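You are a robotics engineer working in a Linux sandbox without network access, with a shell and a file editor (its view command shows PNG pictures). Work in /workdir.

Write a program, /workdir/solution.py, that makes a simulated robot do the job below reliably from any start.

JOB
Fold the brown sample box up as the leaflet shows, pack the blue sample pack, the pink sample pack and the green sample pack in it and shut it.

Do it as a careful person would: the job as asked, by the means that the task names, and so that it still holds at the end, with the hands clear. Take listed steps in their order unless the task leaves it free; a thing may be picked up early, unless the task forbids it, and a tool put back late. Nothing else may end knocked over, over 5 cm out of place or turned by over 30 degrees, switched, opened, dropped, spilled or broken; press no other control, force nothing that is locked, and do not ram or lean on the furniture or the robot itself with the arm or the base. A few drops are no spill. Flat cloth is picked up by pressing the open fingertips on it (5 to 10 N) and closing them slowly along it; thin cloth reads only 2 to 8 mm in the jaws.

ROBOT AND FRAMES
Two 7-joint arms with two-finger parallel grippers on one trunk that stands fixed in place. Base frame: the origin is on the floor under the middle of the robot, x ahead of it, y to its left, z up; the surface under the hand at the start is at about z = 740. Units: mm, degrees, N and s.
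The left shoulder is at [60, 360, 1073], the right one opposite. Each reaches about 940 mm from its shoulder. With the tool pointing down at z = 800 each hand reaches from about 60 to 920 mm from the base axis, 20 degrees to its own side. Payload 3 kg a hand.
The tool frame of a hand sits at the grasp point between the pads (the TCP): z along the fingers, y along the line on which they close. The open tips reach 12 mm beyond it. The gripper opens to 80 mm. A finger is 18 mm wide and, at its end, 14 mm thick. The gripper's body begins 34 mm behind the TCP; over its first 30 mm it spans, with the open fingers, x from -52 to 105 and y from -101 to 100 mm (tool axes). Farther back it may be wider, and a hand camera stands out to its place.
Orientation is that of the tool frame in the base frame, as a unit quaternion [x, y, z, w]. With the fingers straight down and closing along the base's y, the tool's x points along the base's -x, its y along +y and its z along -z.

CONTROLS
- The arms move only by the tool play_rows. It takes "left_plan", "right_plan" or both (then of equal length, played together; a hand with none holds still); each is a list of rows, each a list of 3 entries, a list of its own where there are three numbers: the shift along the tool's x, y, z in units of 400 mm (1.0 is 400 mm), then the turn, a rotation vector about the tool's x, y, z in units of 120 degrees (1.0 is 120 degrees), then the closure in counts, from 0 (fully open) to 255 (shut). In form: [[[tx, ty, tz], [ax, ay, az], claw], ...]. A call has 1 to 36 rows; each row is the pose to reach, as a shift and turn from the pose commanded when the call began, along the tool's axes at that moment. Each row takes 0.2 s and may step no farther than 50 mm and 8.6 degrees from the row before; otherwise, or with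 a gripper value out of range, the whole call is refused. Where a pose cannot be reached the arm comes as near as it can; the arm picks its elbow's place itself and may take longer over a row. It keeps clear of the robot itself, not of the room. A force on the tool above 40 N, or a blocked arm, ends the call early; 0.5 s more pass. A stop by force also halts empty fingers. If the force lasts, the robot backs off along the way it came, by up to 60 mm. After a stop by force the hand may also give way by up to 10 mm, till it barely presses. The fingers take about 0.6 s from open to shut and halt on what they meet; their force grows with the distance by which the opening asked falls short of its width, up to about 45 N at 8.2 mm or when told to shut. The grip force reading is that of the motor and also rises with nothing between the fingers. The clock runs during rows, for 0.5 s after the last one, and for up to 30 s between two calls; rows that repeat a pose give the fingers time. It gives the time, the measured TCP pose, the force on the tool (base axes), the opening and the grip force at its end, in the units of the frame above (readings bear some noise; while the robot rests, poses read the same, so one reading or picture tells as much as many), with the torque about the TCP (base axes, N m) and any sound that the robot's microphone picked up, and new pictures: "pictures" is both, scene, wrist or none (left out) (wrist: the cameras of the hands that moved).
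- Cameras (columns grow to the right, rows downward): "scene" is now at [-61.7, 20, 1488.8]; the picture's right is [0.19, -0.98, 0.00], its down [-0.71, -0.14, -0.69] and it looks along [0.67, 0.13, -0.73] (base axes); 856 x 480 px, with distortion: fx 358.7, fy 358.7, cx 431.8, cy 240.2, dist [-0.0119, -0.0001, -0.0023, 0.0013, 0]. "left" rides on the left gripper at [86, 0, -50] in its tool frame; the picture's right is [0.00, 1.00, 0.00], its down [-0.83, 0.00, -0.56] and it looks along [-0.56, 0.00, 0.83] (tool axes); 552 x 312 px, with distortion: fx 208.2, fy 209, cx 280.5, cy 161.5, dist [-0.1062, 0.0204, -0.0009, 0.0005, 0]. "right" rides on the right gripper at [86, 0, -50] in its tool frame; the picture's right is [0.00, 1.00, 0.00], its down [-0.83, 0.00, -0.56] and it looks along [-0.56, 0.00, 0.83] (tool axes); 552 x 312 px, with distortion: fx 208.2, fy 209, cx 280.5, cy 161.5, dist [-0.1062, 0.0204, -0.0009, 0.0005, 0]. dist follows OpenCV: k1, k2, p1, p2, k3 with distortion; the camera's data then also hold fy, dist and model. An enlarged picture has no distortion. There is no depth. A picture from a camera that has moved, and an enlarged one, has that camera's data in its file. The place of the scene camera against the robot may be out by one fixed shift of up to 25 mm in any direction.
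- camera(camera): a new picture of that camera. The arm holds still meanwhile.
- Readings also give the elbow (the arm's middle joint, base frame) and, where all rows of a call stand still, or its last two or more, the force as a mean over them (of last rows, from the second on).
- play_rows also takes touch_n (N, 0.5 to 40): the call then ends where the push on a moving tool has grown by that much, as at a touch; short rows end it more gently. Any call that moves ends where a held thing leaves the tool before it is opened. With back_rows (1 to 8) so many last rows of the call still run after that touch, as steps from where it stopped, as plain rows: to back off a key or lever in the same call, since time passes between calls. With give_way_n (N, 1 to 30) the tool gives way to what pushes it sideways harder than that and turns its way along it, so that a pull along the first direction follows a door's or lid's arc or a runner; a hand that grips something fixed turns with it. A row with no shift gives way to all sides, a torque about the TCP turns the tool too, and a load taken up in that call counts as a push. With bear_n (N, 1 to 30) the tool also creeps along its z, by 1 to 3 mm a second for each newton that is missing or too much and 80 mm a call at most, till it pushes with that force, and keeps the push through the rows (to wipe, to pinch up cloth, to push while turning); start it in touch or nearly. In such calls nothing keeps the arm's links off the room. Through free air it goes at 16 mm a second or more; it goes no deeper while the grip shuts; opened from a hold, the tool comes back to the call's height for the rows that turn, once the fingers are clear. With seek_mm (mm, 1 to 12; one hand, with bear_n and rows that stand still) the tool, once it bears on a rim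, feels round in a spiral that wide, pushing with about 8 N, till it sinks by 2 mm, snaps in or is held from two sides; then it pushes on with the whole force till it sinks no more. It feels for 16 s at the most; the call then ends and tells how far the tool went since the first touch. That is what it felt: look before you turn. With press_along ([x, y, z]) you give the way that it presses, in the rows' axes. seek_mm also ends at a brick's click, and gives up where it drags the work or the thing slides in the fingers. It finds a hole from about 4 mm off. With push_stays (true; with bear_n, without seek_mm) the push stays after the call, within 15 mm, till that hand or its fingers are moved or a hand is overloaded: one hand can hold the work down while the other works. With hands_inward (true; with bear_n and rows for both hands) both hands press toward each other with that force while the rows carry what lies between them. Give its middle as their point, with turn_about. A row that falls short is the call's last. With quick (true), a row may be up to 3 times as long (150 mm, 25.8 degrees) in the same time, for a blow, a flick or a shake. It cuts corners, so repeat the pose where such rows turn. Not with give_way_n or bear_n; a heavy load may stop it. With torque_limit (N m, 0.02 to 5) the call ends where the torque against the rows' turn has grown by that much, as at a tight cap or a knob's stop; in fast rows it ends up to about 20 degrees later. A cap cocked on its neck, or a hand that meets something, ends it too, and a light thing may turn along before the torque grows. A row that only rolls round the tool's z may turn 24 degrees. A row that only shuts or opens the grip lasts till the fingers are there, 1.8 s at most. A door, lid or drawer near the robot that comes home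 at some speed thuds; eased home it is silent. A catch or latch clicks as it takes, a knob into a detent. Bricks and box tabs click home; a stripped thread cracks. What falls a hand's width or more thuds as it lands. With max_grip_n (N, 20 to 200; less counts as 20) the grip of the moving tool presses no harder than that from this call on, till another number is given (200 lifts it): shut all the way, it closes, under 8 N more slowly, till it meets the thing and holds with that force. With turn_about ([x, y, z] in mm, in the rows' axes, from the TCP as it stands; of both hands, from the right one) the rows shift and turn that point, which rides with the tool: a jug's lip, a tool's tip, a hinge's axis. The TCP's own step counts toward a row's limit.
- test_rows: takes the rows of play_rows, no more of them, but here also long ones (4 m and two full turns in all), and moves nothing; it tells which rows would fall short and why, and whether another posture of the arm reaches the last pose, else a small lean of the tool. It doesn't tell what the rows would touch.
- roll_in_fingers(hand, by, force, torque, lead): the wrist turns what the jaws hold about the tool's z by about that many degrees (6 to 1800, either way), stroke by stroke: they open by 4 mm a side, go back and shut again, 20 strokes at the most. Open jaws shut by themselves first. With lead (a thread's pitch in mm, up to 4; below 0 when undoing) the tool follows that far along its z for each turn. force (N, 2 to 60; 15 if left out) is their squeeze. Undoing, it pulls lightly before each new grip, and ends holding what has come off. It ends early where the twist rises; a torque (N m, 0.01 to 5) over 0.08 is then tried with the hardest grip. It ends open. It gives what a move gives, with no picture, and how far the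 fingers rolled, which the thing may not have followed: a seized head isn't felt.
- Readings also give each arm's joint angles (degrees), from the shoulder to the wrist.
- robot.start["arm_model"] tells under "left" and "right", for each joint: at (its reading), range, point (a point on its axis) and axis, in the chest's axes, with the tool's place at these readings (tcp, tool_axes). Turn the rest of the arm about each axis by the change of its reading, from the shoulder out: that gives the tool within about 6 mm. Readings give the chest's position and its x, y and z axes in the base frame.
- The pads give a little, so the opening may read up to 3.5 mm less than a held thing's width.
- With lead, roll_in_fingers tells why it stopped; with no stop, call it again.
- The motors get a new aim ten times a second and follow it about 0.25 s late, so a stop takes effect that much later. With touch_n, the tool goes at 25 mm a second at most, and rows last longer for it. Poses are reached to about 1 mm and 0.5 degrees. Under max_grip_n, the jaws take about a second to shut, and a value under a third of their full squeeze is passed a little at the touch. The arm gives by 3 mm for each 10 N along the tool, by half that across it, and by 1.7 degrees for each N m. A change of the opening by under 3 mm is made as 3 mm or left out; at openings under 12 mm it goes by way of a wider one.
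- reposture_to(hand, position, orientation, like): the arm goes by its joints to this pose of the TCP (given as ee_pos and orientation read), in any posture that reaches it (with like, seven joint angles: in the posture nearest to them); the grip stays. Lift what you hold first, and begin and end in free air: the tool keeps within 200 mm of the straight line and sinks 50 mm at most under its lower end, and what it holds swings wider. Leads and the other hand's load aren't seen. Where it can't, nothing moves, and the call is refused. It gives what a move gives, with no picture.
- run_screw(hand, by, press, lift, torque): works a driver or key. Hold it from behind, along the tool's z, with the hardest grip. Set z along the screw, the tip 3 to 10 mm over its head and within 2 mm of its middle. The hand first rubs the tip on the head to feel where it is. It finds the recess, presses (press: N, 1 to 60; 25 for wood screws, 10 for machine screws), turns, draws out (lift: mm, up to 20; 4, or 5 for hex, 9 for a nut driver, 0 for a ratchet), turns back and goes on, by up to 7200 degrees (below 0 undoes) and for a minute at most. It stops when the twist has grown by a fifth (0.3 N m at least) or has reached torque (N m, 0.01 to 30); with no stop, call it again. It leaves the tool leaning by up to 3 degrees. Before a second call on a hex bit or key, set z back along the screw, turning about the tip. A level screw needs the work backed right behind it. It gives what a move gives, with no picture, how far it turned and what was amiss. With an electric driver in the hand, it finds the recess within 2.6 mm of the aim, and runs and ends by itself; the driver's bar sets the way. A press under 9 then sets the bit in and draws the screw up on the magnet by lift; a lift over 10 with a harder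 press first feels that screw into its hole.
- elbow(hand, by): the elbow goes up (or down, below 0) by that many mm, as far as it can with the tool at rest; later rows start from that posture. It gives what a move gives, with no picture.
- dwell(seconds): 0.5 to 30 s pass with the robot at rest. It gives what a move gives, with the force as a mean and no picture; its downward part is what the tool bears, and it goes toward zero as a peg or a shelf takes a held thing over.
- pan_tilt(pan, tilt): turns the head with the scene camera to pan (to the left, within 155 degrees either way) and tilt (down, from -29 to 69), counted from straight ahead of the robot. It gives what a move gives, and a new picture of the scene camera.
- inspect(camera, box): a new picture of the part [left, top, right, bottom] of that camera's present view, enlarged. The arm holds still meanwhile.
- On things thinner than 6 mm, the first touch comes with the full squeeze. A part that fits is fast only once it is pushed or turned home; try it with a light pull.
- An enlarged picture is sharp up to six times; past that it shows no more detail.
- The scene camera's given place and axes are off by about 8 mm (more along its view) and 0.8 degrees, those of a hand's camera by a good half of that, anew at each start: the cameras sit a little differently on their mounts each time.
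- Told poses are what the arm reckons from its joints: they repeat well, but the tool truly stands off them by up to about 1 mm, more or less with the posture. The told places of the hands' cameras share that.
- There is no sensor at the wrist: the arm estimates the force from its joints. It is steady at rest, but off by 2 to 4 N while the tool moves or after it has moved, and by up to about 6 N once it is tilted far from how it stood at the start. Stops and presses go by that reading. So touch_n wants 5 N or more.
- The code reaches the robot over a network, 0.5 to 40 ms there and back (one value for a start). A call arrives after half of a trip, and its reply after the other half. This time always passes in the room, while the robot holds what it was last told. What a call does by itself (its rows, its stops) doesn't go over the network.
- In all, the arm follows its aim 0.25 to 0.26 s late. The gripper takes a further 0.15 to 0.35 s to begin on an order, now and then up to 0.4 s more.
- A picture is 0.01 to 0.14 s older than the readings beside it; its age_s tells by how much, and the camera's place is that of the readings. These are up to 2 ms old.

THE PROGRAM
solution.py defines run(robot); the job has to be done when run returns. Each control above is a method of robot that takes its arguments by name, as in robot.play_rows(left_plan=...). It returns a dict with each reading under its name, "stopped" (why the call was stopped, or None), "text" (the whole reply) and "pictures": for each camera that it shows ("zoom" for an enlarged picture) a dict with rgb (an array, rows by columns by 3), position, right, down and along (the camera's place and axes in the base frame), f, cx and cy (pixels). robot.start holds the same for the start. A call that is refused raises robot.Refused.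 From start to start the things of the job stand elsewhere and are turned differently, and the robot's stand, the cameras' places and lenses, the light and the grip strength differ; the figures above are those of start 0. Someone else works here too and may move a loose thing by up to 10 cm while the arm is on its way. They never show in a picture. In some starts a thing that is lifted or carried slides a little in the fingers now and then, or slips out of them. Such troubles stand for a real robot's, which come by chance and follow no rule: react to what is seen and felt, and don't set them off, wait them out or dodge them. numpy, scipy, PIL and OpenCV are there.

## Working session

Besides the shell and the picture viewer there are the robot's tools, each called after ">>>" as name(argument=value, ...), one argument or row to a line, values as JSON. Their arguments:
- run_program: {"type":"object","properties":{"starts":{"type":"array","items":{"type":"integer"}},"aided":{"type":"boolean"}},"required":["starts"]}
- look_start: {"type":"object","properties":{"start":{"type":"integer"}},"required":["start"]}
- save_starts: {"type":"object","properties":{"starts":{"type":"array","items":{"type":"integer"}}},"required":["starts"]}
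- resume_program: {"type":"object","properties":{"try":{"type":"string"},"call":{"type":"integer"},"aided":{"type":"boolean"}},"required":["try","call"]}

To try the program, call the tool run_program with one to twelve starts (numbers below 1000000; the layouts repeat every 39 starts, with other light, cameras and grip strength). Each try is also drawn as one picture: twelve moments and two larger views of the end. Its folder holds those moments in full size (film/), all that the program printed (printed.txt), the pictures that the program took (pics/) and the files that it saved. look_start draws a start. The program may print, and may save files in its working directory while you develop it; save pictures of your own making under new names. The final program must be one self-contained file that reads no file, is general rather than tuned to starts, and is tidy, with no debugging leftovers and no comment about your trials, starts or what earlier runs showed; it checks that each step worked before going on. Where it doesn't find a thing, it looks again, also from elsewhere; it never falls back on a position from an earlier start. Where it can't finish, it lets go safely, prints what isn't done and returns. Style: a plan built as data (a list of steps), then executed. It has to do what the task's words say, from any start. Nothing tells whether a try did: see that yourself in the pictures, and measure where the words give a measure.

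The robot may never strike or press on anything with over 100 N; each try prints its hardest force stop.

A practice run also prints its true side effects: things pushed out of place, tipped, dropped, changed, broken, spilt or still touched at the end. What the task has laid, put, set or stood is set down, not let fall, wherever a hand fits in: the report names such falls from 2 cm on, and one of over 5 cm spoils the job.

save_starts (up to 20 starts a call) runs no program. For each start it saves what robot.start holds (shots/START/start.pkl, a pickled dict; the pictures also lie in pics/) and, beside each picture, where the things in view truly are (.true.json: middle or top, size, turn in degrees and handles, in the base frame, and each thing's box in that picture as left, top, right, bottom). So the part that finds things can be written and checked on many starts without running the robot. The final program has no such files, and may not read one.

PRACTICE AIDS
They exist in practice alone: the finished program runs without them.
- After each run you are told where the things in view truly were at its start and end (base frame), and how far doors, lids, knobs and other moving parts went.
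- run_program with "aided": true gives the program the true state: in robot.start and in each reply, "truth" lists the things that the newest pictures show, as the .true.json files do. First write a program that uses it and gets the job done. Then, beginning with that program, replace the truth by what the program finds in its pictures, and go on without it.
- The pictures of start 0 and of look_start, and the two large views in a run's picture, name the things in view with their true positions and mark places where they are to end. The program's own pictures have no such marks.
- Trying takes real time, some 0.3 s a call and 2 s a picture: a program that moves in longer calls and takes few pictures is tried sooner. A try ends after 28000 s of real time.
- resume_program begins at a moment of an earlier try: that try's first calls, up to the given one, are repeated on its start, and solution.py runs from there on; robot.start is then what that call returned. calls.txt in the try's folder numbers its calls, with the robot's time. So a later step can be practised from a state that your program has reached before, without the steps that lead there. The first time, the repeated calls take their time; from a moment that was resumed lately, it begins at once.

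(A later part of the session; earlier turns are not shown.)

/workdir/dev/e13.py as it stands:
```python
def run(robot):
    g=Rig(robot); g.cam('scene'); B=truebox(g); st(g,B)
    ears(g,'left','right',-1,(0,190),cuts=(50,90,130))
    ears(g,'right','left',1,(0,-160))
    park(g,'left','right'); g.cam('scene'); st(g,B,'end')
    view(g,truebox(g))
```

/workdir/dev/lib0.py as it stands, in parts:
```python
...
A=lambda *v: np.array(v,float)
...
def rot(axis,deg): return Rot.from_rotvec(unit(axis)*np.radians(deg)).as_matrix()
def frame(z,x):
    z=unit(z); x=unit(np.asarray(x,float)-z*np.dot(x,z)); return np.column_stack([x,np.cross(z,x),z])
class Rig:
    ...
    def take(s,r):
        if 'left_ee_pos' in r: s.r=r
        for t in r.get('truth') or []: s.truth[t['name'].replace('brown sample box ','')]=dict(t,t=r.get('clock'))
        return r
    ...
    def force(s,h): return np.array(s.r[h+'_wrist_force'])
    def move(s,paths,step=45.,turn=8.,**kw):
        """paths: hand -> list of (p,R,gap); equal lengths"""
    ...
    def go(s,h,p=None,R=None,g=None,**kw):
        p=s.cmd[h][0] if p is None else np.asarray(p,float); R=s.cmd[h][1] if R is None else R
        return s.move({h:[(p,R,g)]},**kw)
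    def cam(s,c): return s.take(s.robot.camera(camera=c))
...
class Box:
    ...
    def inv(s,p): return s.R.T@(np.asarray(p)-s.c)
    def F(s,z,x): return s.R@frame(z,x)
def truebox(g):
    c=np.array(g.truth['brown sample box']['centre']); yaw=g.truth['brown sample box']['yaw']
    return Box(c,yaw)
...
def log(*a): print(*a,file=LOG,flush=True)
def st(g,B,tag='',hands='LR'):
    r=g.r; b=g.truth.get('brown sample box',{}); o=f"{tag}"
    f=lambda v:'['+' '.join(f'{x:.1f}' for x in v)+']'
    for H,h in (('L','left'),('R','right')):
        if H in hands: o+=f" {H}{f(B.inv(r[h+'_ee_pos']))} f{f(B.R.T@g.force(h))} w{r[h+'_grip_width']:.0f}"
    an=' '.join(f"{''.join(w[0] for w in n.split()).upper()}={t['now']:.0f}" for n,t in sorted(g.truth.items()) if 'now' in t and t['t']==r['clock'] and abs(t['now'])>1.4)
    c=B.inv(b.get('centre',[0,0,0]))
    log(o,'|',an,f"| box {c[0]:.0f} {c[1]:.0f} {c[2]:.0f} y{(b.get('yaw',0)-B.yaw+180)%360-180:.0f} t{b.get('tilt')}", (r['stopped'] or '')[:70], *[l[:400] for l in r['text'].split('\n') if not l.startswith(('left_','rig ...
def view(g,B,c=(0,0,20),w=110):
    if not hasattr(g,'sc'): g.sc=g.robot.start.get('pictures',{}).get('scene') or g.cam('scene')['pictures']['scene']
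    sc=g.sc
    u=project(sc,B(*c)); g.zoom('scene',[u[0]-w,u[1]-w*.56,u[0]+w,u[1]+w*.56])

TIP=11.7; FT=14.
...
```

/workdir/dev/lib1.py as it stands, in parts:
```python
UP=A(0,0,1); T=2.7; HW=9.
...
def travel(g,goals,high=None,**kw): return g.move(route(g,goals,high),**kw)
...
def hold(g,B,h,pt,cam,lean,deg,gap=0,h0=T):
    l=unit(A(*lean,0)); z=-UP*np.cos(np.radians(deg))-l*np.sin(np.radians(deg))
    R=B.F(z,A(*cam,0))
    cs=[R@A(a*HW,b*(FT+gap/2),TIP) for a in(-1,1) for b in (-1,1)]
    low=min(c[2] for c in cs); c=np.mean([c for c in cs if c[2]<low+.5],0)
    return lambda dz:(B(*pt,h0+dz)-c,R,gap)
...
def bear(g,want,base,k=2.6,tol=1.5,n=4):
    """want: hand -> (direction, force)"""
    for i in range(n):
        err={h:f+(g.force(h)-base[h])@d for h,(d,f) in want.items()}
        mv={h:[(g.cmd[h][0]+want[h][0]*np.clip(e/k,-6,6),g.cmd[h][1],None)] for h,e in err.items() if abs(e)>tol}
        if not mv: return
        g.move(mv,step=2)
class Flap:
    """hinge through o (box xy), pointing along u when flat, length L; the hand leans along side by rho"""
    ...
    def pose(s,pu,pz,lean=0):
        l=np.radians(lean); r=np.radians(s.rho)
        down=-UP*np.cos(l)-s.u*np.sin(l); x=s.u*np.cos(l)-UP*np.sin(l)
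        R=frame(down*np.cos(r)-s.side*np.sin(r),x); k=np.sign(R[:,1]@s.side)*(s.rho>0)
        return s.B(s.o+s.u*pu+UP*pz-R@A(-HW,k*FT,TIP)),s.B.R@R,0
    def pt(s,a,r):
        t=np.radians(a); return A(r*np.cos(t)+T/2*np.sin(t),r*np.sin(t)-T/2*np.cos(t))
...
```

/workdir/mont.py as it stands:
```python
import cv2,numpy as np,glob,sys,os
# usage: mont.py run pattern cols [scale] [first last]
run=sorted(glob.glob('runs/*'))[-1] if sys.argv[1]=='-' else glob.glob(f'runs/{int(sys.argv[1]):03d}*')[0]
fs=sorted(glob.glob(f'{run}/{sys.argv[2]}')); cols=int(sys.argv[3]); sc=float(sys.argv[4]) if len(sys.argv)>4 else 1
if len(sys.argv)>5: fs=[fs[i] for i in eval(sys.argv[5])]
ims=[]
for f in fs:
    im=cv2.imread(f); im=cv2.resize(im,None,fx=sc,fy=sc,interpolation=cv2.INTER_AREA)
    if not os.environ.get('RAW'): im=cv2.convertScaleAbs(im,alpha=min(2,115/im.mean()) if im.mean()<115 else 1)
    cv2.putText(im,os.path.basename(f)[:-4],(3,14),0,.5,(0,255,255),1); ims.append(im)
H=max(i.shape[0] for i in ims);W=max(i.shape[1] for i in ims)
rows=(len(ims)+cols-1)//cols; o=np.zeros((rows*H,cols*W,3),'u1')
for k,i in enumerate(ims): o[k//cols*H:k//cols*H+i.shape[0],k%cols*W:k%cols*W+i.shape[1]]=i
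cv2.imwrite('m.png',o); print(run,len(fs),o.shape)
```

View /workdir/m.png

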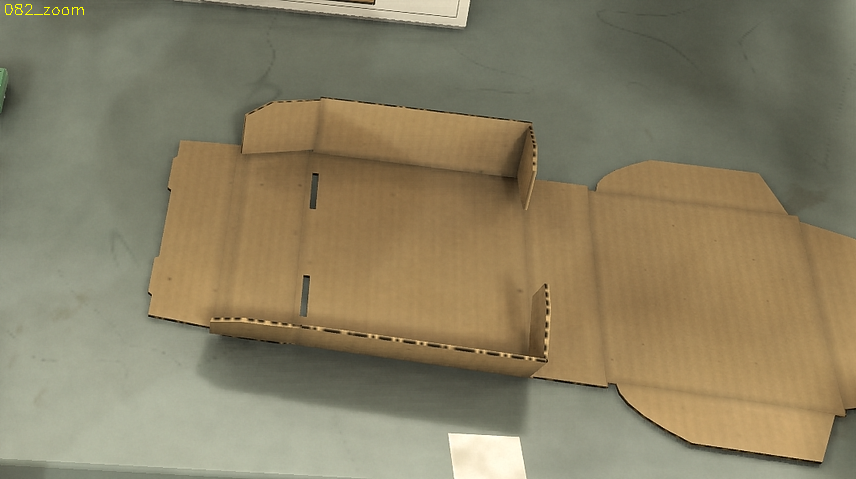

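```bash
cd /workdir; cat >> dev/lib2.py <<'EOF'

def sync(g,*hs):
    for h in hs or ('left','right'): g.cmd[h]=g.pose(h)
def earfork(B,sx,sy,e,gap,k,sig=82,rho=30,r=26,up=0):
    s=np.radians(sig); t=np.radians(e)
    er=A(sx*np.cos(s),0,np.sin(s)); n=A(-sx*np.sin(s),0,np.cos(s)); y=A(0,sy,0)
    d=y*np.cos(t)+n*np.sin(t)
    return B(A(sx*91.5,sy*78.2,T/2)+er*(r+TIP+up)+d*rho),B.F(-er,d*k),gap
def ears(g,hl,hh,sy,hp,top=150,wait=5,cuts=()):
    B=truebox(g); H=hold(g,B,hh,hp,(0,-sy),(0,-sy),0); sync(g)
    for i,sx in enumerate((-1,1)):
        E=lambda e,gap,up=0:earfork(B,sx,sy,e,gap,1,up=up)
        if i==0:
            travel(g,{hh:H(6),hl:E(0,30)},high=850); base={hh:g.force(hh)}
            g.move({hh:[H(-7)]},step=4); bear(g,{hh:(-UP,20)},base)
        else: travel(g,{hl:E(0,30)},high=830)
        g.move({hl:[E(0,0)]}); st(g,B,'at')
        rows=[]
        for e in np.linspace(0,top,20)[1:]:
            rows.append(E(e,0))
            if len(rows)>=7 and cuts: g.move({hl:rows}); rows=[]; st(g,B,f'e{e:.0f}',hl[0].upper())
        g.move({hl:rows}); g.take(g.robot.dwell(seconds=wait)); st(g,B,'top',hl[0].upper())
        g.move({hl:[E(e,0) for e in np.linspace(top,90,9)[1:]]}); st(g,B,'back',hl[0].upper())
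        g.move({hl:[E(90,20)]*3+[E(90,20,50)]}); st(g,B,'off',''); log(g.r[hl+'_joint angles'])
    g.move({hh:[H(70)]})
EOF
sed -i 's/cuts=(50,90,130)/cuts=1/' dev/e13.py; ./mk e13
```

```text
(no output)
```

>>> resume_program(
  try="025_start30",
  call=28,
  aided=true,
)

```text
start 30: the program ran to its end; ended at 163 s after 44 calls; force stops 0; side effects: none; picture: runs/027_start30/film.png
truly, at the start (base frame, mm): brown sample box middle [572.0, -144.0, 741.0], turned 167.0 degrees; blue sample pack middle [436.0, 266.0, 749.0], turned 95.0 degrees; brown sample box inside top [572.0, -146.0, 743.0], turned 167.0 degrees; pink sample pack middle [534.0, 167.0, 749.0], turned -6.0 degrees; green sample pack middle [673.0, 184.0, 749.0], turned -93.0 degrees; brown sample box right side middle [459.0, -119.0, 741.0], turned to 0.0 degrees (shut 90.0, open 0.0); brown sample box back wall middle [549.0, -248.0, 741.0], turned to -0.0 degrees (shut 90.0, open 0.0); brown sample box right back ear middle [436.0, -221.0, 741.0], turned to 0.0 degrees (shut 90.0, open 0.0); brown sample box front wall middle [596.0, -41.0, 741.0], turned to -0.0 degrees (shut 90.0, open 0.0); brown sample box right front ear middle [483.0, -14.0, 741.0], turned to -0.0 degrees (shut 90.0, open 0.0); brown sample box left side middle [685.0, -170.0, 741.0], turned to 0.0 degrees (shut 90.0, open 0.0); brown sample box wall top middle [602.0, -15.0, 741.0], turned to -0.0 degrees (shut 90.0, open 0.0); brown sample box left back ear middle [662.0, -273.0, 741.0], turned to 0.0 degrees (shut 90.0, open 0.0); brown sample box lid middle [527.0, -346.0, 741.0], turned to 0.0 degrees (shut 90.0, open 0.0); brown sample box right lid wing middle [423.0,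 -325.0, 741.0], turned to 0.0 degrees (shut 90.0, open 0.0); brown sample box inner wall middle [608.0, 12.0, 741.0], turned to 0.0 degrees (shut 90.0, open 0.0)
truly, at the end (base frame, mm): brown sample box middle [573.0, -147.0, 742.0], turned 166.0 degrees; blue sample pack middle [436.0, 266.0, 749.0], turned 95.0 degrees; brown sample box inside top [573.0, -148.0, 743.0], turned 166.0 degrees; pink sample pack middle [534.0, 167.0, 749.0], turned -6.0 degrees; green sample pack middle [673.0, 184.0, 749.0], turned -93.0 degrees; brown sample box lid flap middle [500.0, -440.0, 742.0], turned to 0.1 degrees (shut 90.0, open 0.0); brown sample box lid middle [524.0, -347.0, 741.0], turned to -0.0 degrees (shut 90.0, open 0.0); brown sample box right lid wing middle [421.0, -324.0, 742.0], turned to 0.1 degrees (shut 90.0, open 0.0); brown sample box left lid wing middle [625.0, -375.0, 742.0], turned to 0.1 degrees (shut 90.0, open 0.0); brown sample box back wall middle [548.0, -249.0, 741.0], turned to 0.1 degrees (shut 90.0, open 0.0); brown sample box right back ear middle [485.0, -210.0, 770.0], turned to 80.3 degrees (shut 90.0, open 0.0); brown sample box left back ear middle [621.0, -243.0, 770.0], turned to 81.0 degrees (shut 90.0, open 0.0); brown sample box right side middle [480.0, -123.0, 765.0], turned to 78.6 degrees (shut 90.0, open 0.0); brown sample box left side middle [666.0, -170.0, 765.0], turned to 79.4 degrees (shut 90.0, open 0.0)
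truly, parts that move: brown sample box right side turns from 90 (shut) to 0 (open) degrees: 0 at the start, 0 to 81.8 on the way, 78.6 at the end; brown sample box back wall turns from 90 (shut) to 0 (open) degrees: -0 at the start, -0.7 to 0.1 on the way, 0.1 at the end; brown sample box right back ear turns from 90 (shut) to 0 (open) degrees: 0 at the start, -1.1 to 137.4 on the way, 80.3 at the end; brown sample box front wall turns from 90 (shut) to 0 (open) degrees: -0 at the start, -0.6 to 0.6 on the way, -0.2 at the end; brown sample box right front ear turns from 90 (shut) to 0 (open) degrees: -0 at the start, -1.1 to 137.1 on the way, 80.1 at the end; brown sample box left side turns from 90 (shut) to 0 (open) degrees: 0 at the start, 0 to 82.4 on the way, 79.4 at the end; brown sample box wall top turns from 90 (shut) to 0 (open) degrees: -0 at the start, -0.4 to -0 on the way, -0.1 at the end; brown sample box left back ear turns from 90 (shut) to 0 (open) degrees: 0 at the start, -0.9 to 138.8 on the way, 81 at the end
```

```bash
cd /workdir; ./L; tail -1 runs/027*/calls.txt;  python3 mont.py - 'pics/*zoom.png' 1 1
```

```text
 L[257.0 -601.8 190.2] f[-1.1 -0.1 -2.5] w0 R[15.5 368.3 189.9] f[0.5 1.2 0.3] w0 |  | box 0 0 1 y0 t0 
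at L[-95.7 -108.4 38.7] f[-1.4 1.2 0.4] w3 R[-0.7 190.6 15.1] f[1.5 3.2 19.3] w0 | LS=82 | box 0 0 2 y0 t0 
e55 L[-72.2 -95.6 42.0] f[-1.0 1.3 -0.6] w3 | LFE=55 LS=82 | box 0 0 1 y0 t0 
e111 L[-68.5 -67.9 42.9] f[-0.9 -3.7 -0.8] w3 | LFE=110 LS=82 | box 0 0 2 y0 t0 
top L[-80.3 -54.5 42.7] f[4.5 -6.1 2.5] w6 | LFE=138 LS=75 | box -1 -0 1 y0 t0 
back L[-66.6 -78.2 43.9] f[1.5 0.6 0.4] w3 | LFE=90 LS=80 | box 0 0 1 y0 t0 
off | LFE=80 LS=80 | box 0 0 1 y0 t0 
[11.4, 71.1, 48.7, 55.8, -43.7, 77.0, 37.0]
at L[97.6 -108.1 38.8] f[0.2 0.7 0.6] w3 R[-1.2 190.8 15.1] f[1.4 2.7 18.8] w0 | RS=82 | box 0 0 2 y0 t0 
e55 L[72.7 -95.1 42.4] f[-1.8 1.7 0.3] w3 | RFE=55 RS=82 | box 0 0 2 y0 t0 
e111 L[69.5 -66.9 42.9] f[-2.4 1.3 1.1] w3 | RFE=110 RS=82 | box 0 0 2 y0 t0 
top L[80.1 -54.1 43.0] f[-2.3 -3.7 5.7] w7 | RFE=137 RS=76 | box 0 0 2 y0 t0 
back L[67.4 -77.8 44.0] f[-1.1 2.2 3.0] w3 | RFE=90 RS=80 | box 0 0 2 y0 t0 
off | RFE=80 RS=78 | box 0 0 2 y0 t0 
[-16.8, 59.0, 65.2, 111.5, -74.8, 55.4, -108.1]
at L[-1.2 -160.2 14.7] f[6.8 -2.3 22.1] w0 R[-96.8 108.5 39.5] f[-1.2 1.0 -0.7] w3 | LFE=80 LS=82 RFE=80 RS=78 | box 0 0 2 y0 t0 
top R[-80.7 54.2 43.2] f[6.9 5.5 5.6] w6 | LBE=139 LFE=80 LS=75 RFE=80 | box -0 1 1 y0 t0 
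back R[-66.8 79.1 44.8] f[2.6 0.7 4.0] w3 | LBE=90 LFE=80 LS=79 RFE=80 | box -0 1 2 y0 t0 
off | LBE=81 LFE=80 LS=79 RFE=80 | box -0 1 2 y0 t0 
[-35.4, 42.2, 49.0, 113.0, -36.6, 50.9, 48.3]
at L[-2.4 -159.2 14.7] f[3.4 0.5 21.1] w0 R[97.1 108.9 39.0] f[-0.1 1.2 -0.2] w3 | LBE=81 LFE=80 RFE=80 RS=82 | box -0 1 2 y0 t0 
top R[79.8 55.4 43.3] f[-6.1 7.8 6.5] w6 | LBE=81 LFE=80 RBE=137 RFE=80 RS=75 | box -0 1 1 y0 t0 
back R[66.6 79.4 44.2] f[-2.9 1.3 3.5] w3 | LBE=81 LFE=80 RBE=90 RFE=80 RS=80 | box -0 1 2 y0 t0 
off | LBE=81 LFE=80 RBE=80 RFE=80 RS=79 | box -0 1 2 y0 t0 
[-54.5, 33.4, 67.1, 144.2, -71.5, 35.2, -94.5]
repost right [-115.8, 48.7, 96.0, 144.3, -58.8, 60.7, -67.7] [469.8, -500.0, 930.0] 162.9
end L[255.9 -601.9 191.2] f[-1.1 0.3 -0.4] w0 R[15.5 368.7 190.0] f[1.4 1.8 1.1] w20 |  | box 1 1 2 y0 t0 
72 163.1 s inspect
runs/027_start30 1 (479, 856, 3)
```

View /workdir/m.png

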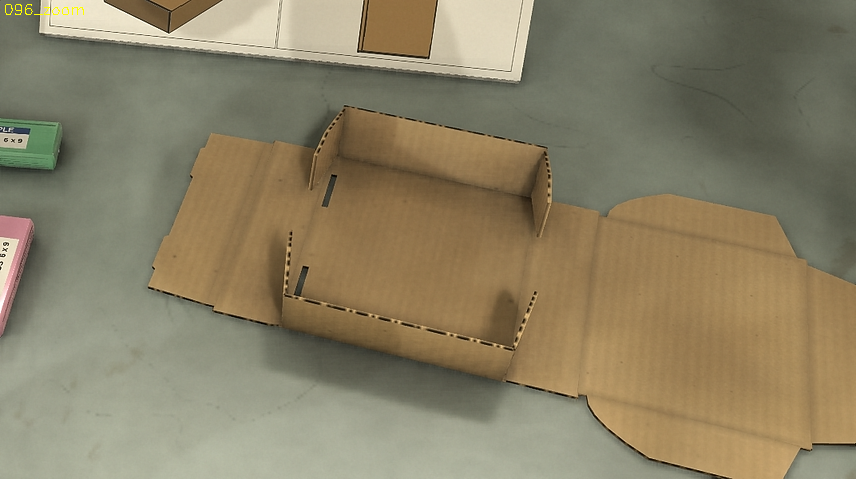

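```bash
cd /workdir; cat >> dev/lib2.py <<'EOF'

def sidegrip(B,sx,y,gap,up=0,sig=86,r=24,tilt=0):
    s=np.radians(sig); er=A(sx*np.cos(s),0,np.sin(s)); t=np.radians(tilt)
    z=-er*np.cos(t)-A(0,1,0)*np.sin(t)
    return B(A(sx*91.5,y,T/2)+er*(r+up)-z*TIP),B.F(z,A(0,1,0)),gap
EOF
cat > dev/e14.py <<'EOF'
def run(robot):
    g=Rig(robot); g.cam('scene'); B=truebox(g); st(g,B)
    F=Flap(B,(10,-133),(0,-1),50.7); U=B.R@A(0,-1,0); L=F.L
    travel(g,{'right':sidegrip(B,1,45,30),'left':F.pose(L+6,4)},high=850)
    base={h:g.force(h) for h in ('left','right')}
    g.move({'right':[sidegrip(B,1,45,0)]}); g.move({'right':[sidegrip(B,1,45,0,-3)],'left':[F.pose(L+6,-2.3)]},step=3)
    bear(g,{'left':(-UP,2)},base); st(g,B,'down')
    for k in (4,2,2,2,2):
        g.go('left',g.cmd['left'][0]-U*k,step=2); st(g,B,f'in','L')
    p,R=g.cmd['left']
    for a in (5,10,15,25,35,45):
        q=F.pt(a,L)-F.pt(0,L); g.move({'left':[(p+U*q[0]+UP*q[1],R,0)]},step=3); st(g,B,f'a{a}','L')
    view(g,B,(0,-100,20),70)
    g.go('left',g.cmd['left'][0]+U*25,step=5); st(g,B,'off','L')
EOF
./mk e14
```

```text
(no output)
```

>>> resume_program(
  try="027_start30",
  call=70,
  aided=true,
)

```text
start 30: the program ran to its end; ended at 181 s after 17 calls; force stops 0; side effects: sample box right side is still touched; picture: runs/028_start30/film.png
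truly, at the start (base frame, mm): brown sample box middle [572.0, -144.0, 741.0], turned 167.0 degrees; blue sample pack middle [436.0, 266.0, 749.0], turned 95.0 degrees; brown sample box inside top [572.0, -146.0, 743.0], turned 167.0 degrees; pink sample pack middle [534.0, 167.0, 749.0], turned -6.0 degrees; green sample pack middle [673.0, 184.0, 749.0], turned -93.0 degrees; brown sample box right side middle [459.0, -119.0, 741.0], turned to 0.0 degrees (shut 90.0, open 0.0); brown sample box back wall middle [549.0, -248.0, 741.0], turned to -0.0 degrees (shut 90.0, open 0.0); brown sample box right back ear middle [436.0, -221.0, 741.0], turned to 0.0 degrees (shut 90.0, open 0.0); brown sample box front wall middle [596.0, -41.0, 741.0], turned to -0.0 degrees (shut 90.0, open 0.0); brown sample box right front ear middle [483.0, -14.0, 741.0], turned to -0.0 degrees (shut 90.0, open 0.0); brown sample box left side middle [685.0, -170.0, 741.0], turned to 0.0 degrees (shut 90.0, open 0.0); brown sample box wall top middle [602.0, -15.0, 741.0], turned to -0.0 degrees (shut 90.0, open 0.0); brown sample box left back ear middle [662.0, -273.0, 741.0], turned to 0.0 degrees (shut 90.0, open 0.0); brown sample box lid middle [527.0, -346.0, 741.0], turned to 0.0 degrees (shut 90.0, open 0.0); brown sample box right lid wing middle [423.0, -325.0, 741.0], turned to 0.0 degrees (shut 90.0, open 0.0); brown sample box inner wall middle [608.0, 12.0, 741.0], turned to 0.0 degrees (shut 90.0, open 0.0)
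truly, at the end (base frame, mm): brown sample box middle [574.0, -148.0, 741.0], turned 166.0 degrees; blue sample pack middle [436.0, 266.0, 749.0], turned 95.0 degrees; brown sample box inside top [574.0, -149.0, 743.0], turned 166.0 degrees; pink sample pack middle [534.0, 167.0, 749.0], turned -6.0 degrees; green sample pack middle [673.0, 184.0, 749.0], turned -93.0 degrees; brown sample box right side middle [484.0, -125.0, 766.0], turned to 85.7 degrees (shut 90.0, open 0.0); brown sample box right back ear middle [489.0, -211.0, 767.0], turned to 80.2 degrees (shut 90.0, open 0.0); brown sample box inner wall middle [614.0, 7.0, 743.0], turned to 0.6 degrees (shut 90.0, open 0.0); brown sample box wall top middle [607.0, -19.0, 742.0], turned to 0.9 degrees (shut 90.0, open 0.0); brown sample box front wall middle [600.0, -45.0, 742.0], turned to 0.9 degrees (shut 90.0, open 0.0); brown sample box back wall middle [548.0, -250.0, 741.0], turned to 0.1 degrees (shut 90.0, open 0.0); brown sample box right front ear middle [532.0, -51.0, 768.0], turned to 80.0 degrees (shut 90.0, open 0.0); brown sample box left front ear middle [660.0, -84.0, 770.0], turned to 80.3 degrees (shut 90.0, open 0.0); brown sample box right lid wing middle [420.0, -324.0, 742.0], turned to 0.1 degrees (shut 90.0, open 0.0); brown sample box lid middle [523.0, -348.0, 742.0], turned to -0.1 degrees (shut 90.0, open 0.0); brown sample box left side middle [667.0, -172.0, 765.0], turned to 79.4 degrees (shut 90.0, open 0.0)
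truly, parts that move: brown sample box right side turns from 90 (shut) to 0 (open) degrees: 0 at the start, 0 to 86.1 on the way, 85.7 at the end; brown sample box back wall turns from 90 (shut) to 0 (open) degrees: -0 at the start, -0.7 to 0.1 on the way, 0.1 at the end; brown sample box right back ear turns from 90 (shut) to 0 (open) degrees: 0 at the start, -1.1 to 137.4 on the way, 80.2 at the end; brown sample box front wall turns from 90 (shut) to 0 (open) degrees: -0 at the start, -0.6 to 2.2 on the way, 0.9 at the end; brown sample box right front ear turns from 90 (shut) to 0 (open) degrees: -0 at the start, -1.1 to 137.1 on the way, 80 at the end; brown sample box left side turns from 90 (shut) to 0 (open) degrees: 0 at the start, 0 to 82.4 on the way, 79.4 at the end; brown sample box wall top turns from 90 (shut) to 0 (open) degrees: -0 at the start, -0.4 to 0.9 on the way, 0.9 at the end; brown sample box left back ear turns from 90 (shut) to 0 (open) degrees: 0 at the start, -0.9 to 138.8 on the way, 80.9 at the end
```

```bash
cd /workdir; ./L; tail -1 runs/028*/calls.txt
```

```text
 L[255.1 -602.8 191.3] f[-1.0 0.4 -0.4] w0 R[14.9 367.4 189.8] f[1.5 1.6 1.1] w20 |  | box 0 0 2 y0 t0  taken
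down L[11.4 -197.3 12.3] f[0.2 1.7 -0.4] w0 R[93.6 45.0 36.7] f[0.3 1.8 8.0] w3 | LBE=81 LFE=80 RBE=80 RFE=80 RS=86 | box -1 -1 1 y0 t0 
in L[10.9 -193.2 12.3] f[0.1 1.9 -0.1] w0 | LBE=81 LFE=80 RBE=80 RFE=80 RS=86 | box -1 -1 1 y0 t0 
in L[11.2 -191.9 12.1] f[0.0 0.0 0.9] w0 | LBE=81 LFE=80 RBE=80 RFE=80 RS=86 | box -1 -1 1 y0 t0 
in L[10.2 -191.4 12.3] f[-1.3 -1.6 2.0] w0 | LBE=81 LFE=80 RBE=80 RFE=80 RS=86 | box -1 -0 1 y0 t0 
in L[10.3 -191.1 12.2] f[-1.8 -3.3 1.9] w0 | LBE=81 LFE=80 RBE=80 RFE=80 RS=86 | box -1 -0 1 y0 t0 
in L[9.3 -189.9 12.1] f[-1.7 -6.4 2.2] w0 | LBE=81 LFE=80 RBE=80 RFE=80 RS=86 | box -1 1 1 y0 t0 
a5 L[9.5 -189.3 16.5] f[-3.0 -7.8 0.6] w0 | FW=2 LBE=81 LFE=80 RBE=80 RFE=80 RS=86 | box -1 2 1 y0 t0 
a10 L[10.6 -184.7 20.9] f[-1.9 0.1 0.0] w0 | LBE=81 LFE=80 RBE=80 RFE=80 RS=86 | box -1 1 1 y0 t0 
a15 L[10.8 -184.9 25.1] f[-0.7 1.5 1.4] w0 | LBE=81 LFE=80 RBE=80 RFE=80 RS=86 | box -1 1 1 y0 t0 
a25 L[10.8 -181.3 33.9] f[-1.6 0.9 0.5] w0 | LBE=81 LFE=80 RBE=80 RFE=80 RS=86 | box -1 1 1 y0 t0 
a35 L[10.6 -177.4 41.1] f[0.1 2.4 0.2] w0 | LBE=81 LFE=80 RBE=80 RFE=80 RS=86 | box -1 1 1 y0 t0 
a45 L[11.2 -171.6 48.5] f[1.3 1.4 -0.3] w0 | LBE=81 LFE=80 RBE=80 RFE=80 RS=86 | box -1 1 1 y0 t0 
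off L[10.9 -196.7 48.4] f[0.5 1.3 0.0] w0 | LBE=81 LFE=80 RBE=80 RFE=80 RS=86 | box -1 1 1 y0 t0 
87 181.1 s play_rows
```

```bash
cd /workdir; cat > dev/e14.py <<'EOF'
def run(robot):
    g=Rig(robot); g.cam('scene'); B=truebox(g); st(g,B)
    F=Flap(B,(10,-133),(0,-1),50.7,(-1,0),12); U=B.R@A(0,-1,0); L=F.L
    travel(g,{'right':sidegrip(B,1,45,30),'left':F.pose(L+6,4)},high=850)
    base={h:g.force(h) for h in ('left','right')}
    g.move({'right':[sidegrip(B,1,45,0)]}); g.move({'right':[sidegrip(B,1,45,0,-3)],'left':[F.pose(L+6,-2.3)]},step=3)
    bear(g,{'left':(-UP,2)},base); st(g,B,'down')
    g.go('left',g.cmd['left'][0]-U*11,step=2); st(g,B,f'in','L')
    bear(g,{'left':(-U,11)},base,k=1.8); st(g,B,'in')
    p,R=g.cmd['left']; d=(g.pose('left')[0]-p)@U; rows=[]
    for a in range(3,46,3):
        q=F.pt(a,L-d)-F.pt(0,L-d); rows.append((p+U*q[0]+UP*q[1],R,0))
        if a in (24,36,45): g.move({'left':rows}); rows=[]; st(g,B,f'a{a}','L')
    view(g,B,(0,-100,20),70)
    g.go('left',g.cmd['left'][0]+U*25,step=5); st(g,B,'off','L')
EOF
./mk e14
```

```text
(no output)
```

>>> resume_program(
  try="027_start30",
  call=70,
  aided=true,
)

```text
start 30: the program ran to its end; ended at 180 s after 14 calls; force stops 0; side effects: sample box right side is still touched; picture: runs/029_start30/film.png
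truly, at the start (base frame, mm): brown sample box middle [572.0, -144.0, 741.0], turned 167.0 degrees; blue sample pack middle [436.0, 266.0, 749.0], turned 95.0 degrees; brown sample box inside top [572.0, -146.0, 743.0], turned 167.0 degrees; pink sample pack middle [534.0, 167.0, 749.0], turned -6.0 degrees; green sample pack middle [673.0, 184.0, 749.0], turned -93.0 degrees; brown sample box right side middle [459.0, -119.0, 741.0], turned to 0.0 degrees (shut 90.0, open 0.0); brown sample box back wall middle [549.0, -248.0, 741.0], turned to -0.0 degrees (shut 90.0, open 0.0); brown sample box right back ear middle [436.0, -221.0, 741.0], turned to 0.0 degrees (shut 90.0, open 0.0); brown sample box front wall middle [596.0, -41.0, 741.0], turned to -0.0 degrees (shut 90.0, open 0.0); brown sample box right front ear middle [483.0, -14.0, 741.0], turned to -0.0 degrees (shut 90.0, open 0.0); brown sample box left side middle [685.0, -170.0, 741.0], turned to 0.0 degrees (shut 90.0, open 0.0); brown sample box wall top middle [602.0, -15.0, 741.0], turned to -0.0 degrees (shut 90.0, open 0.0); brown sample box left back ear middle [662.0, -273.0, 741.0], turned to 0.0 degrees (shut 90.0, open 0.0); brown sample box lid middle [527.0, -346.0, 741.0], turned to 0.0 degrees (shut 90.0, open 0.0); brown sample box right lid wing middle [423.0, -325.0, 741.0], turned to 0.0 degrees (shut 90.0, open 0.0); brown sample box inner wall middle [608.0, 12.0, 741.0], turned to 0.0 degrees (shut 90.0, open 0.0)
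truly, at the end (base frame, mm): brown sample box middle [575.0, -148.0, 741.0], turned 165.0 degrees; blue sample pack middle [436.0, 266.0, 749.0], turned 95.0 degrees; pink sample pack middle [534.0, 167.0, 749.0], turned -6.0 degrees; green sample pack middle [673.0, 184.0, 749.0], turned -93.0 degrees; brown sample box right back ear middle [489.0, -211.0, 767.0], turned to 80.2 degrees (shut 90.0, open 0.0); brown sample box right side middle [484.0, -124.0, 766.0], turned to 85.6 degrees (shut 90.0, open 0.0); brown sample box inner wall middle [615.0, 7.0, 742.0], turned to 0.1 degrees (shut 90.0, open 0.0); brown sample box wall top middle [609.0, -19.0, 742.0], turned to -0.0 degrees (shut 90.0, open 0.0); brown sample box front wall middle [602.0, -46.0, 742.0], turned to 0.0 degrees (shut 90.0, open 0.0); brown sample box back wall middle [548.0, -250.0, 741.0], turned to 0.1 degrees (shut 90.0, open 0.0); brown sample box right front ear middle [533.0, -51.0, 768.0], turned to 80.0 degrees (shut 90.0, open 0.0); brown sample box left front ear middle [661.0, -85.0, 770.0], turned to 80.3 degrees (shut 90.0, open 0.0); brown sample box right lid wing middle [420.0, -324.0, 742.0], turned to 0.1 degrees (shut 90.0, open 0.0); brown sample box lid middle [523.0, -347.0, 742.0], turned to -0.1 degrees (shut 90.0, open 0.0); brown sample box left side middle [668.0, -172.0, 765.0], turned to 79.3 degrees (shut 90.0, open 0.0); brown sample box lid flap middle [498.0, -440.0, 742.0], turned to 0.1 degrees (shut 90.0, open 0.0)
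truly, parts that move: brown sample box right side turns from 90 (shut) to 0 (open) degrees: 0 at the start, 0 to 85.8 on the way, 85.6 at the end; brown sample box back wall turns from 90 (shut) to 0 (open) degrees: -0 at the start, -0 to 0.1 on the way, 0.1 at the end; brown sample box right back ear turns from 90 (shut) to 0 (open) degrees: 0 at the start, 0 to 80.3 on the way, 80.2 at the end; brown sample box front wall turns from 90 (shut) to 0 (open) degrees: -0 at the start, -0.2 to 5.9 on the way, 0 at the end; brown sample box right front ear turns from 90 (shut) to 0 (open) degrees: -0 at the start, -0 to 80.1 on the way, 80 at the end; brown sample box left side turns from 90 (shut) to 0 (open) degrees: 0 at the start, 0 to 79.4 on the way, 79.3 at the end; brown sample box wall top turns from 90 (shut) to 0 (open) degrees: -0 at the start, -0.1 to 13.9 on the way, -0 at the end; brown sample box left back ear turns from 90 (shut) to 0 (open) degrees: 0 at the start, 0 to 81 on the way, 80.9 at the end
```

```bash
cd /workdir; ./L
```

```text
 L[255.1 -602.8 191.3] f[-1.0 0.4 -0.4] w0 R[14.9 367.4 189.8] f[1.5 1.6 1.1] w20 |  | box 0 0 2 y0 t0  taken
down L[22.0 -197.7 14.4] f[0.3 0.5 2.1] w0 R[93.3 45.0 36.5] f[0.3 3.1 8.9] w3 | LBE=81 LFE=80 RBE=80 RFE=80 RS=86 | box -1 -1 1 y0 t0 
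in L[20.6 -189.8 14.5] f[0.8 -7.0 4.0] w0 | LBE=81 LFE=80 RBE=80 RFE=80 RS=86 | box -1 2 1 y-1 t0 
in L[20.7 -188.5 14.5] f[0.0 -10.0 4.2] w0 R[93.0 47.0 36.7] f[0.5 8.3 10.3] w3 | LBE=81 LFE=80 RBE=80 RFE=80 RS=86 | box -2 3 1 y-1 t0 
a24 L[21.3 -184.0 32.8] f[-1.8 -7.9 3.0] w0 | FW=5 IW=5 LBE=81 LFE=80 RBE=80 RFE=80 RS=86 WT=6 | box -3 4 1 y-2 t0 
a36 L[21.0 -180.5 41.6] f[-2.6 -11.8 2.6] w0 | FW=6 IW=9 LBE=81 LFE=80 RBE=80 RFE=80 RS=86 WT=10 | box -3 4 1 y-2 t0 
a45 L[20.4 -176.5 47.4] f[-1.5 -10.8 4.1] w0 | FW=6 IW=13 LBE=81 LFE=80 RBE=80 RFE=80 RS=86 WT=14 | box -3 5 1 y-2 t0 
off L[22.7 -195.4 47.3] f[-0.4 2.3 -0.7] w0 | LBE=81 LFE=80 RBE=80 RFE=80 RS=86 | box -2 0 1 y-1 t0 
```

```bash
cd /workdir; cat >> dev/lib2.py <<'EOF'

def chain(a1,a2,d):
    D=lambda a:A(-np.cos(np.radians(a)),np.sin(np.radians(a)))
    return A(-81.6,T/2)+48.1*D(a1)+6.8*D(a1+a2)+d*D(a1+2*a2)+T/2*D(a1+2*a2-90)
def jaw(B,x,pt,tau,gap,at='Ai',cam=1):
    t=np.radians(tau); z=A(0,np.sin(t),-np.cos(t)); o=A(0,-np.cos(t),-np.sin(t))
    k={'Ao':FT+gap/2,'Ai':gap/2,'mid':0,'Bi':-gap/2}[at]
    return B(A(x,*pt)+o*k-z*TIP),B.F(z,A(cam,0,0)),gap
EOF
cat > dev/e14.py <<'EOF'
def run(robot):
    g=Rig(robot); g.cam('scene'); B=truebox(g); st(g,B)
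    F=Flap(B,(0,-133),(0,-1),50.7,(1,0),12); U=B.R@A(0,-1,0); L=F.L; H=hold(g,B,'right',(0,15),(-1,0),(0,1),0)
    travel(g,{'right':H(6),'left':F.pose(L+6,4)},high=850)
    base={h:g.force(h) for h in ('left','right')}
    g.move({'right':[H(-7)],'left':[F.pose(L+6,-2.3)]},step=4)
    bear(g,{'left':(-UP,2),'right':(-UP,22)},base); st(g,B,'down')
    g.go('left',g.cmd['left'][0]-U*11,step=2); st(g,B,f'in','L')
    bear(g,{'left':(-U,11)},base,k=1.8); st(g,B,'in')
    p,R=g.cmd['left']; d=(g.pose('left')[0]-p)@U; rows=[]
    for a in range(4,101,4):
        q=F.pt(a,L-d)-F.pt(0,L-d); rows.append((p+U*q[0]+UP*q[1],R,0))
        if a in (48,64,80,92,100): g.move({'left':rows}); rows=[]; st(g,B,f'a{a}','L')
    g.go('left',g.cmd['left'][0]+U*45+UP*5,step=10); st(g,B,'off','L')
    g.move({'right':[H(80)]}); 
    travel(g,{'right':sidegrip(B,1,50,30,tilt=15),'left':jaw(B,-45,(-200,60),0,35,'Ao')},high=850); st(g,B,'pre')
    g.move({'right':[sidegrip(B,1,50,0,tilt=15)]}); g.move({'right':[sidegrip(B,1,50,0,-3,tilt=15)]}); st(g,B,'pinch')
    view(g,B,(0,-100,20),70)
EOF
./mk e14
```

```text
(no output)
```

>>> resume_program(
  try="027_start30",
  call=70,
  aided=true,
)

```text
start 30: the program ran to its end; ended at 188 s after 17 calls; force stops 0; side effects: sample box right side is still touched; picture: runs/030_start30/film.png
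truly, at the start (base frame, mm): brown sample box middle [572.0, -144.0, 741.0], turned 167.0 degrees; blue sample pack middle [436.0, 266.0, 749.0], turned 95.0 degrees; brown sample box inside top [572.0, -146.0, 743.0], turned 167.0 degrees; pink sample pack middle [534.0, 167.0, 749.0], turned -6.0 degrees; green sample pack middle [673.0, 184.0, 749.0], turned -93.0 degrees; brown sample box right side middle [459.0, -119.0, 741.0], turned to 0.0 degrees (shut 90.0, open 0.0); brown sample box back wall middle [549.0, -248.0, 741.0], turned to -0.0 degrees (shut 90.0, open 0.0); brown sample box right back ear middle [436.0, -221.0, 741.0], turned to 0.0 degrees (shut 90.0, open 0.0); brown sample box front wall middle [596.0, -41.0, 741.0], turned to -0.0 degrees (shut 90.0, open 0.0); brown sample box right front ear middle [483.0, -14.0, 741.0], turned to -0.0 degrees (shut 90.0, open 0.0); brown sample box left side middle [685.0, -170.0, 741.0], turned to 0.0 degrees (shut 90.0, open 0.0); brown sample box wall top middle [602.0, -15.0, 741.0], turned to -0.0 degrees (shut 90.0, open 0.0); brown sample box left back ear middle [662.0, -273.0, 741.0], turned to 0.0 degrees (shut 90.0, open 0.0); brown sample box lid middle [527.0, -346.0, 741.0], turned to 0.0 degrees (shut 90.0, open 0.0); brown sample box right lid wing middle [423.0, -325.0, 741.0], turned to 0.0 degrees (shut 90.0, open 0.0); brown sample box inner wall middle [608.0, 12.0, 741.0], turned to 0.0 degrees (shut 90.0, open 0.0)
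truly, at the end (base frame, mm): brown sample box middle [574.0, -146.0, 741.0], turned 166.0 degrees; blue sample pack middle [436.0, 266.0, 749.0], turned 95.0 degrees; brown sample box inside top [573.0, -148.0, 743.0], turned 166.0 degrees; pink sample pack middle [534.0, 167.0, 749.0], turned -6.0 degrees; green sample pack middle [673.0, 184.0, 749.0], turned -93.0 degrees; brown sample box right back ear middle [489.0, -211.0, 767.0], turned to 80.2 degrees (shut 90.0, open 0.0); brown sample box right side middle [483.0, -124.0, 766.0], turned to 85.8 degrees (shut 90.0, open 0.0); brown sample box inner wall middle [612.0, 9.0, 743.0], turned to 1.1 degrees (shut 90.0, open 0.0); brown sample box back wall middle [548.0, -249.0, 741.0], turned to 0.1 degrees (shut 90.0, open 0.0); brown sample box wall top middle [605.0, -17.0, 742.0], turned to 1.0 degrees (shut 90.0, open 0.0); brown sample box right front ear middle [531.0, -50.0, 768.0], turned to 80.0 degrees (shut 90.0, open 0.0); brown sample box front wall middle [599.0, -43.0, 742.0], turned to 0.1 degrees (shut 90.0, open 0.0); brown sample box left front ear middle [659.0, -81.0, 770.0], turned to 80.2 degrees (shut 90.0, open 0.0); brown sample box right lid wing middle [421.0, -324.0, 742.0], turned to 0.1 degrees (shut 90.0, open 0.0); brown sample box lid middle [524.0, -346.0, 742.0], turned to -0.1 degrees (shut 90.0, open 0.0); brown sample box left side middle [667.0, -169.0, 765.0], turned to 79.3 degrees (shut 90.0, open 0.0)
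truly, parts that move: brown sample box right side turns from 90 (shut) to 0 (open) degrees: 0 at the start, 0 to 85.9 on the way, 85.8 at the end; brown sample box back wall turns from 90 (shut) to 0 (open) degrees: -0 at the start, -0 to 0.1 on the way, 0.1 at the end; brown sample box right back ear turns from 90 (shut) to 0 (open) degrees: 0 at the start, 0 to 80.3 on the way, 80.2 at the end; brown sample box front wall turns from 90 (shut) to 0 (open) degrees: -0 at the start, -0.2 to 0.2 on the way, 0.1 at the end; brown sample box right front ear turns from 90 (shut) to 0 (open) degrees: -0 at the start, -0 to 80.1 on the way, 80 at the end; brown sample box left side turns from 90 (shut) to 0 (open) degrees: 0 at the start, 0 to 79.4 on the way, 79.3 at the end; brown sample box wall top turns from 90 (shut) to 0 (open) degrees: -0 at the start, -0.1 to 1 on the way, 1 at the end; brown sample box left back ear turns from 90 (shut) to 0 (open) degrees: 0 at the start, 0 to 81 on the way, 80.9 at the end
```

```bash
cd /workdir; ./L; tail -2 runs/030*/calls.txt;  python3 mont.py - 'pics/*zoom.png' 1 1
```

```text
 L[255.1 -602.8 191.3] f[-1.0 0.4 -0.4] w0 R[14.9 367.4 189.8] f[1.5 1.6 1.1] w20 |  | box 0 0 2 y0 t0  taken
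down L[-10.1 -197.8 14.5] f[-0.7 1.6 0.6] w0 R[-0.7 15.7 15.1] f[3.0 6.2 20.9] w0 | LBE=81 LFE=80 LS=79 RBE=80 RFE=80 RS=79 | box -1 -1 1 y0 t0 
in L[-10.7 -191.5 14.4] f[0.8 -9.4 3.5] w0 | LBE=81 LFE=80 LS=79 RBE=80 RFE=80 RS=79 | box -1 -0 1 y0 t0 
in L[-10.7 -191.5 14.4] f[0.8 -9.4 3.5] w0 R[-0.7 15.7 15.1] f[2.7 6.2 20.4] w0 | LBE=81 LFE=80 LS=79 RBE=80 RFE=80 RS=79 | box -1 -0 1 y0 t0 
a48 L[-10.3 -172.1 49.1] f[-0.1 -1.5 -0.3] w0 | LBE=81 LFE=80 LS=79 RBE=80 RFE=80 RS=79 | box -1 -1 1 y0 t0 
a64 L[-10.0 -161.3 56.6] f[-0.2 -0.4 2.0] w0 | LBE=81 LFE=80 LS=79 RBE=80 RFE=80 RS=79 | box -1 -1 1 y0 t0 
a80 L[-9.6 -149.6 61.4] f[-1.4 -1.2 0.0] w0 | LBE=81 LFE=80 LS=79 RBE=80 RFE=80 RS=79 | box -1 -1 1 y0 t0 
a92 L[-10.5 -139.4 62.3] f[0.1 1.3 0.1] w0 | LBE=81 LFE=80 LS=79 RBE=80 RFE=80 RS=79 | box -1 -1 1 y0 t0 
a100 L[-9.7 -132.5 61.7] f[-0.8 0.2 -0.8] w0 | LBE=81 LFE=80 LS=79 RBE=80 RFE=80 RS=79 | box -1 -1 1 y0 t0 
off L[-10.0 -177.5 66.4] f[-0.4 -0.2 -0.4] w0 | LBE=81 LFE=80 LS=79 RBE=80 RFE=80 RS=79 | box -1 -1 1 y0 t0 
pre L[-43.7 -230.3 73.4] f[-1.4 -0.0 1.4] w35 R[94.0 53.0 36.5] f[1.0 0.0 2.1] w30 | LBE=81 LFE=80 RBE=80 RFE=80 RS=79 | box -1 -1 1 y0 t0 
pinch L[-43.9 -230.4 73.0] f[-2.3 -0.3 -0.3] w35 R[93.5 53.1 36.3] f[2.5 2.6 10.0] w3 | LBE=81 LFE=80 RBE=80 RFE=80 RS=86 | box -1 -1 1 y0 t0 
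86 187.6 s play_rows
87 187.6 s inspect
runs/030_start30 1 (479, 856, 3)
```

View /workdir/m.png

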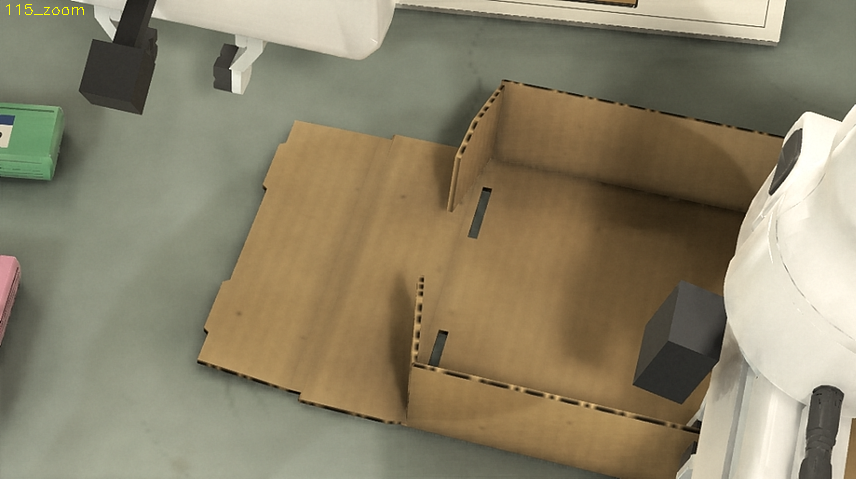

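```bash
cd /workdir; cat > dev/e15.py <<'EOF'
def trial(g,B,rho=12,lean=0,yaw=0,N=11,Fz=2,step=3,x=0):
    h='left'; U=B.R@A(0,-1,0); L=50.7; F=Flap(B,(0,-133),(0,-1),L)
    u=A(0,-1,0); v=A(1,0,0)
    R=rot(np.cross(UP,u),lean)@rot(np.cross(UP,v),rho)@rot(UP,yaw)@frame(-UP,u)
    cs=[R@A(a*HW,b*FT,TIP) for a in(-1,1) for b in (-1,1)]
    low=min(c[2] for c in cs); lead=min(c@u for c in cs if c[2]<low+2.5)
    P=lambda e,z:(B(A(x,-133,0)+u*(L+e-lead)+UP*(z-low)),B.R@R,0)
    travel(g,{h:P(6,4)},high=770); base={h:g.force(h)}
    g.move({h:[P(6,-1)]},step=3); bear(g,{h:(-UP,Fz)},base,tol=1)
    z0=B.inv(g.pose(h)[0])[2]+low
    g.go(h,g.cmd[h][0]-U*9,step=2); bear(g,{h:(-U,N)},base,k=1.8)
    p,R=g.cmd[h]; d=(g.pose(h)[0]-p)@U; f=B.R.T@(g.force(h)-base[h]); q0=B.inv(g.pose(h)[0]); rows=[]
    for a in np.arange(step,24.1,step):
        q=F.pt(a,L-d)-F.pt(0,L-d); rows.append((p+U*q[0]+UP*q[1],R,0))
    g.move({h:rows}); an=[g.truth[k]['now'] for k in('front wall','wall top','inner wall')]; f2=B.R.T@(g.force(h)-base[h])
    log(f'rho{rho} lean{lean} yaw{yaw} N{N} Fz{Fz} s{step}: z0 {z0:.1f} edge {q0[1]-lead:.1f} z {q0[2]+low:.1f} d {d:.1f} f',f,f2,an,'OK' if sum(an)>8 else 'slip',g.r['stopped'] or '')
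    g.move({h:[(g.cmd[h][0]+U*25,R,0)]})
def run(robot):
    g=Rig(robot); g.cam('scene'); B=truebox(g); st(g,B)
    H=hold(g,B,'right',(0,15),(-1,0),(0,1),0)
    travel(g,{'right':H(6),'left':Flap(B,(0,-133),(0,-1),50).pose(70,30)},high=850); base={'right':g.force('right')}
    g.move({'right':[H(-7)]},step=4); bear(g,{'right':(-UP,24)},base); B=truebox(g)
    for kw in [dict(rho=r,N=n) for r in(12,-12,0,25,-25) for n in (6,11,16)]+[dict(rho=r,lean=l) for r in(0,12) for l in (-15,-6,6)]+[dict(rho=12,yaw=y) for y in (-10,-3,3,10)]+[dict(rho=0,yaw=y) for y in (-45,-10,10,45,90)]+[dict(Fz=6),dict(step=8),dict(step=1.5)]:
        trial(g,B,**kw)
    st(g,B)
EOF
./mk e15
```

```text
(no output)
```

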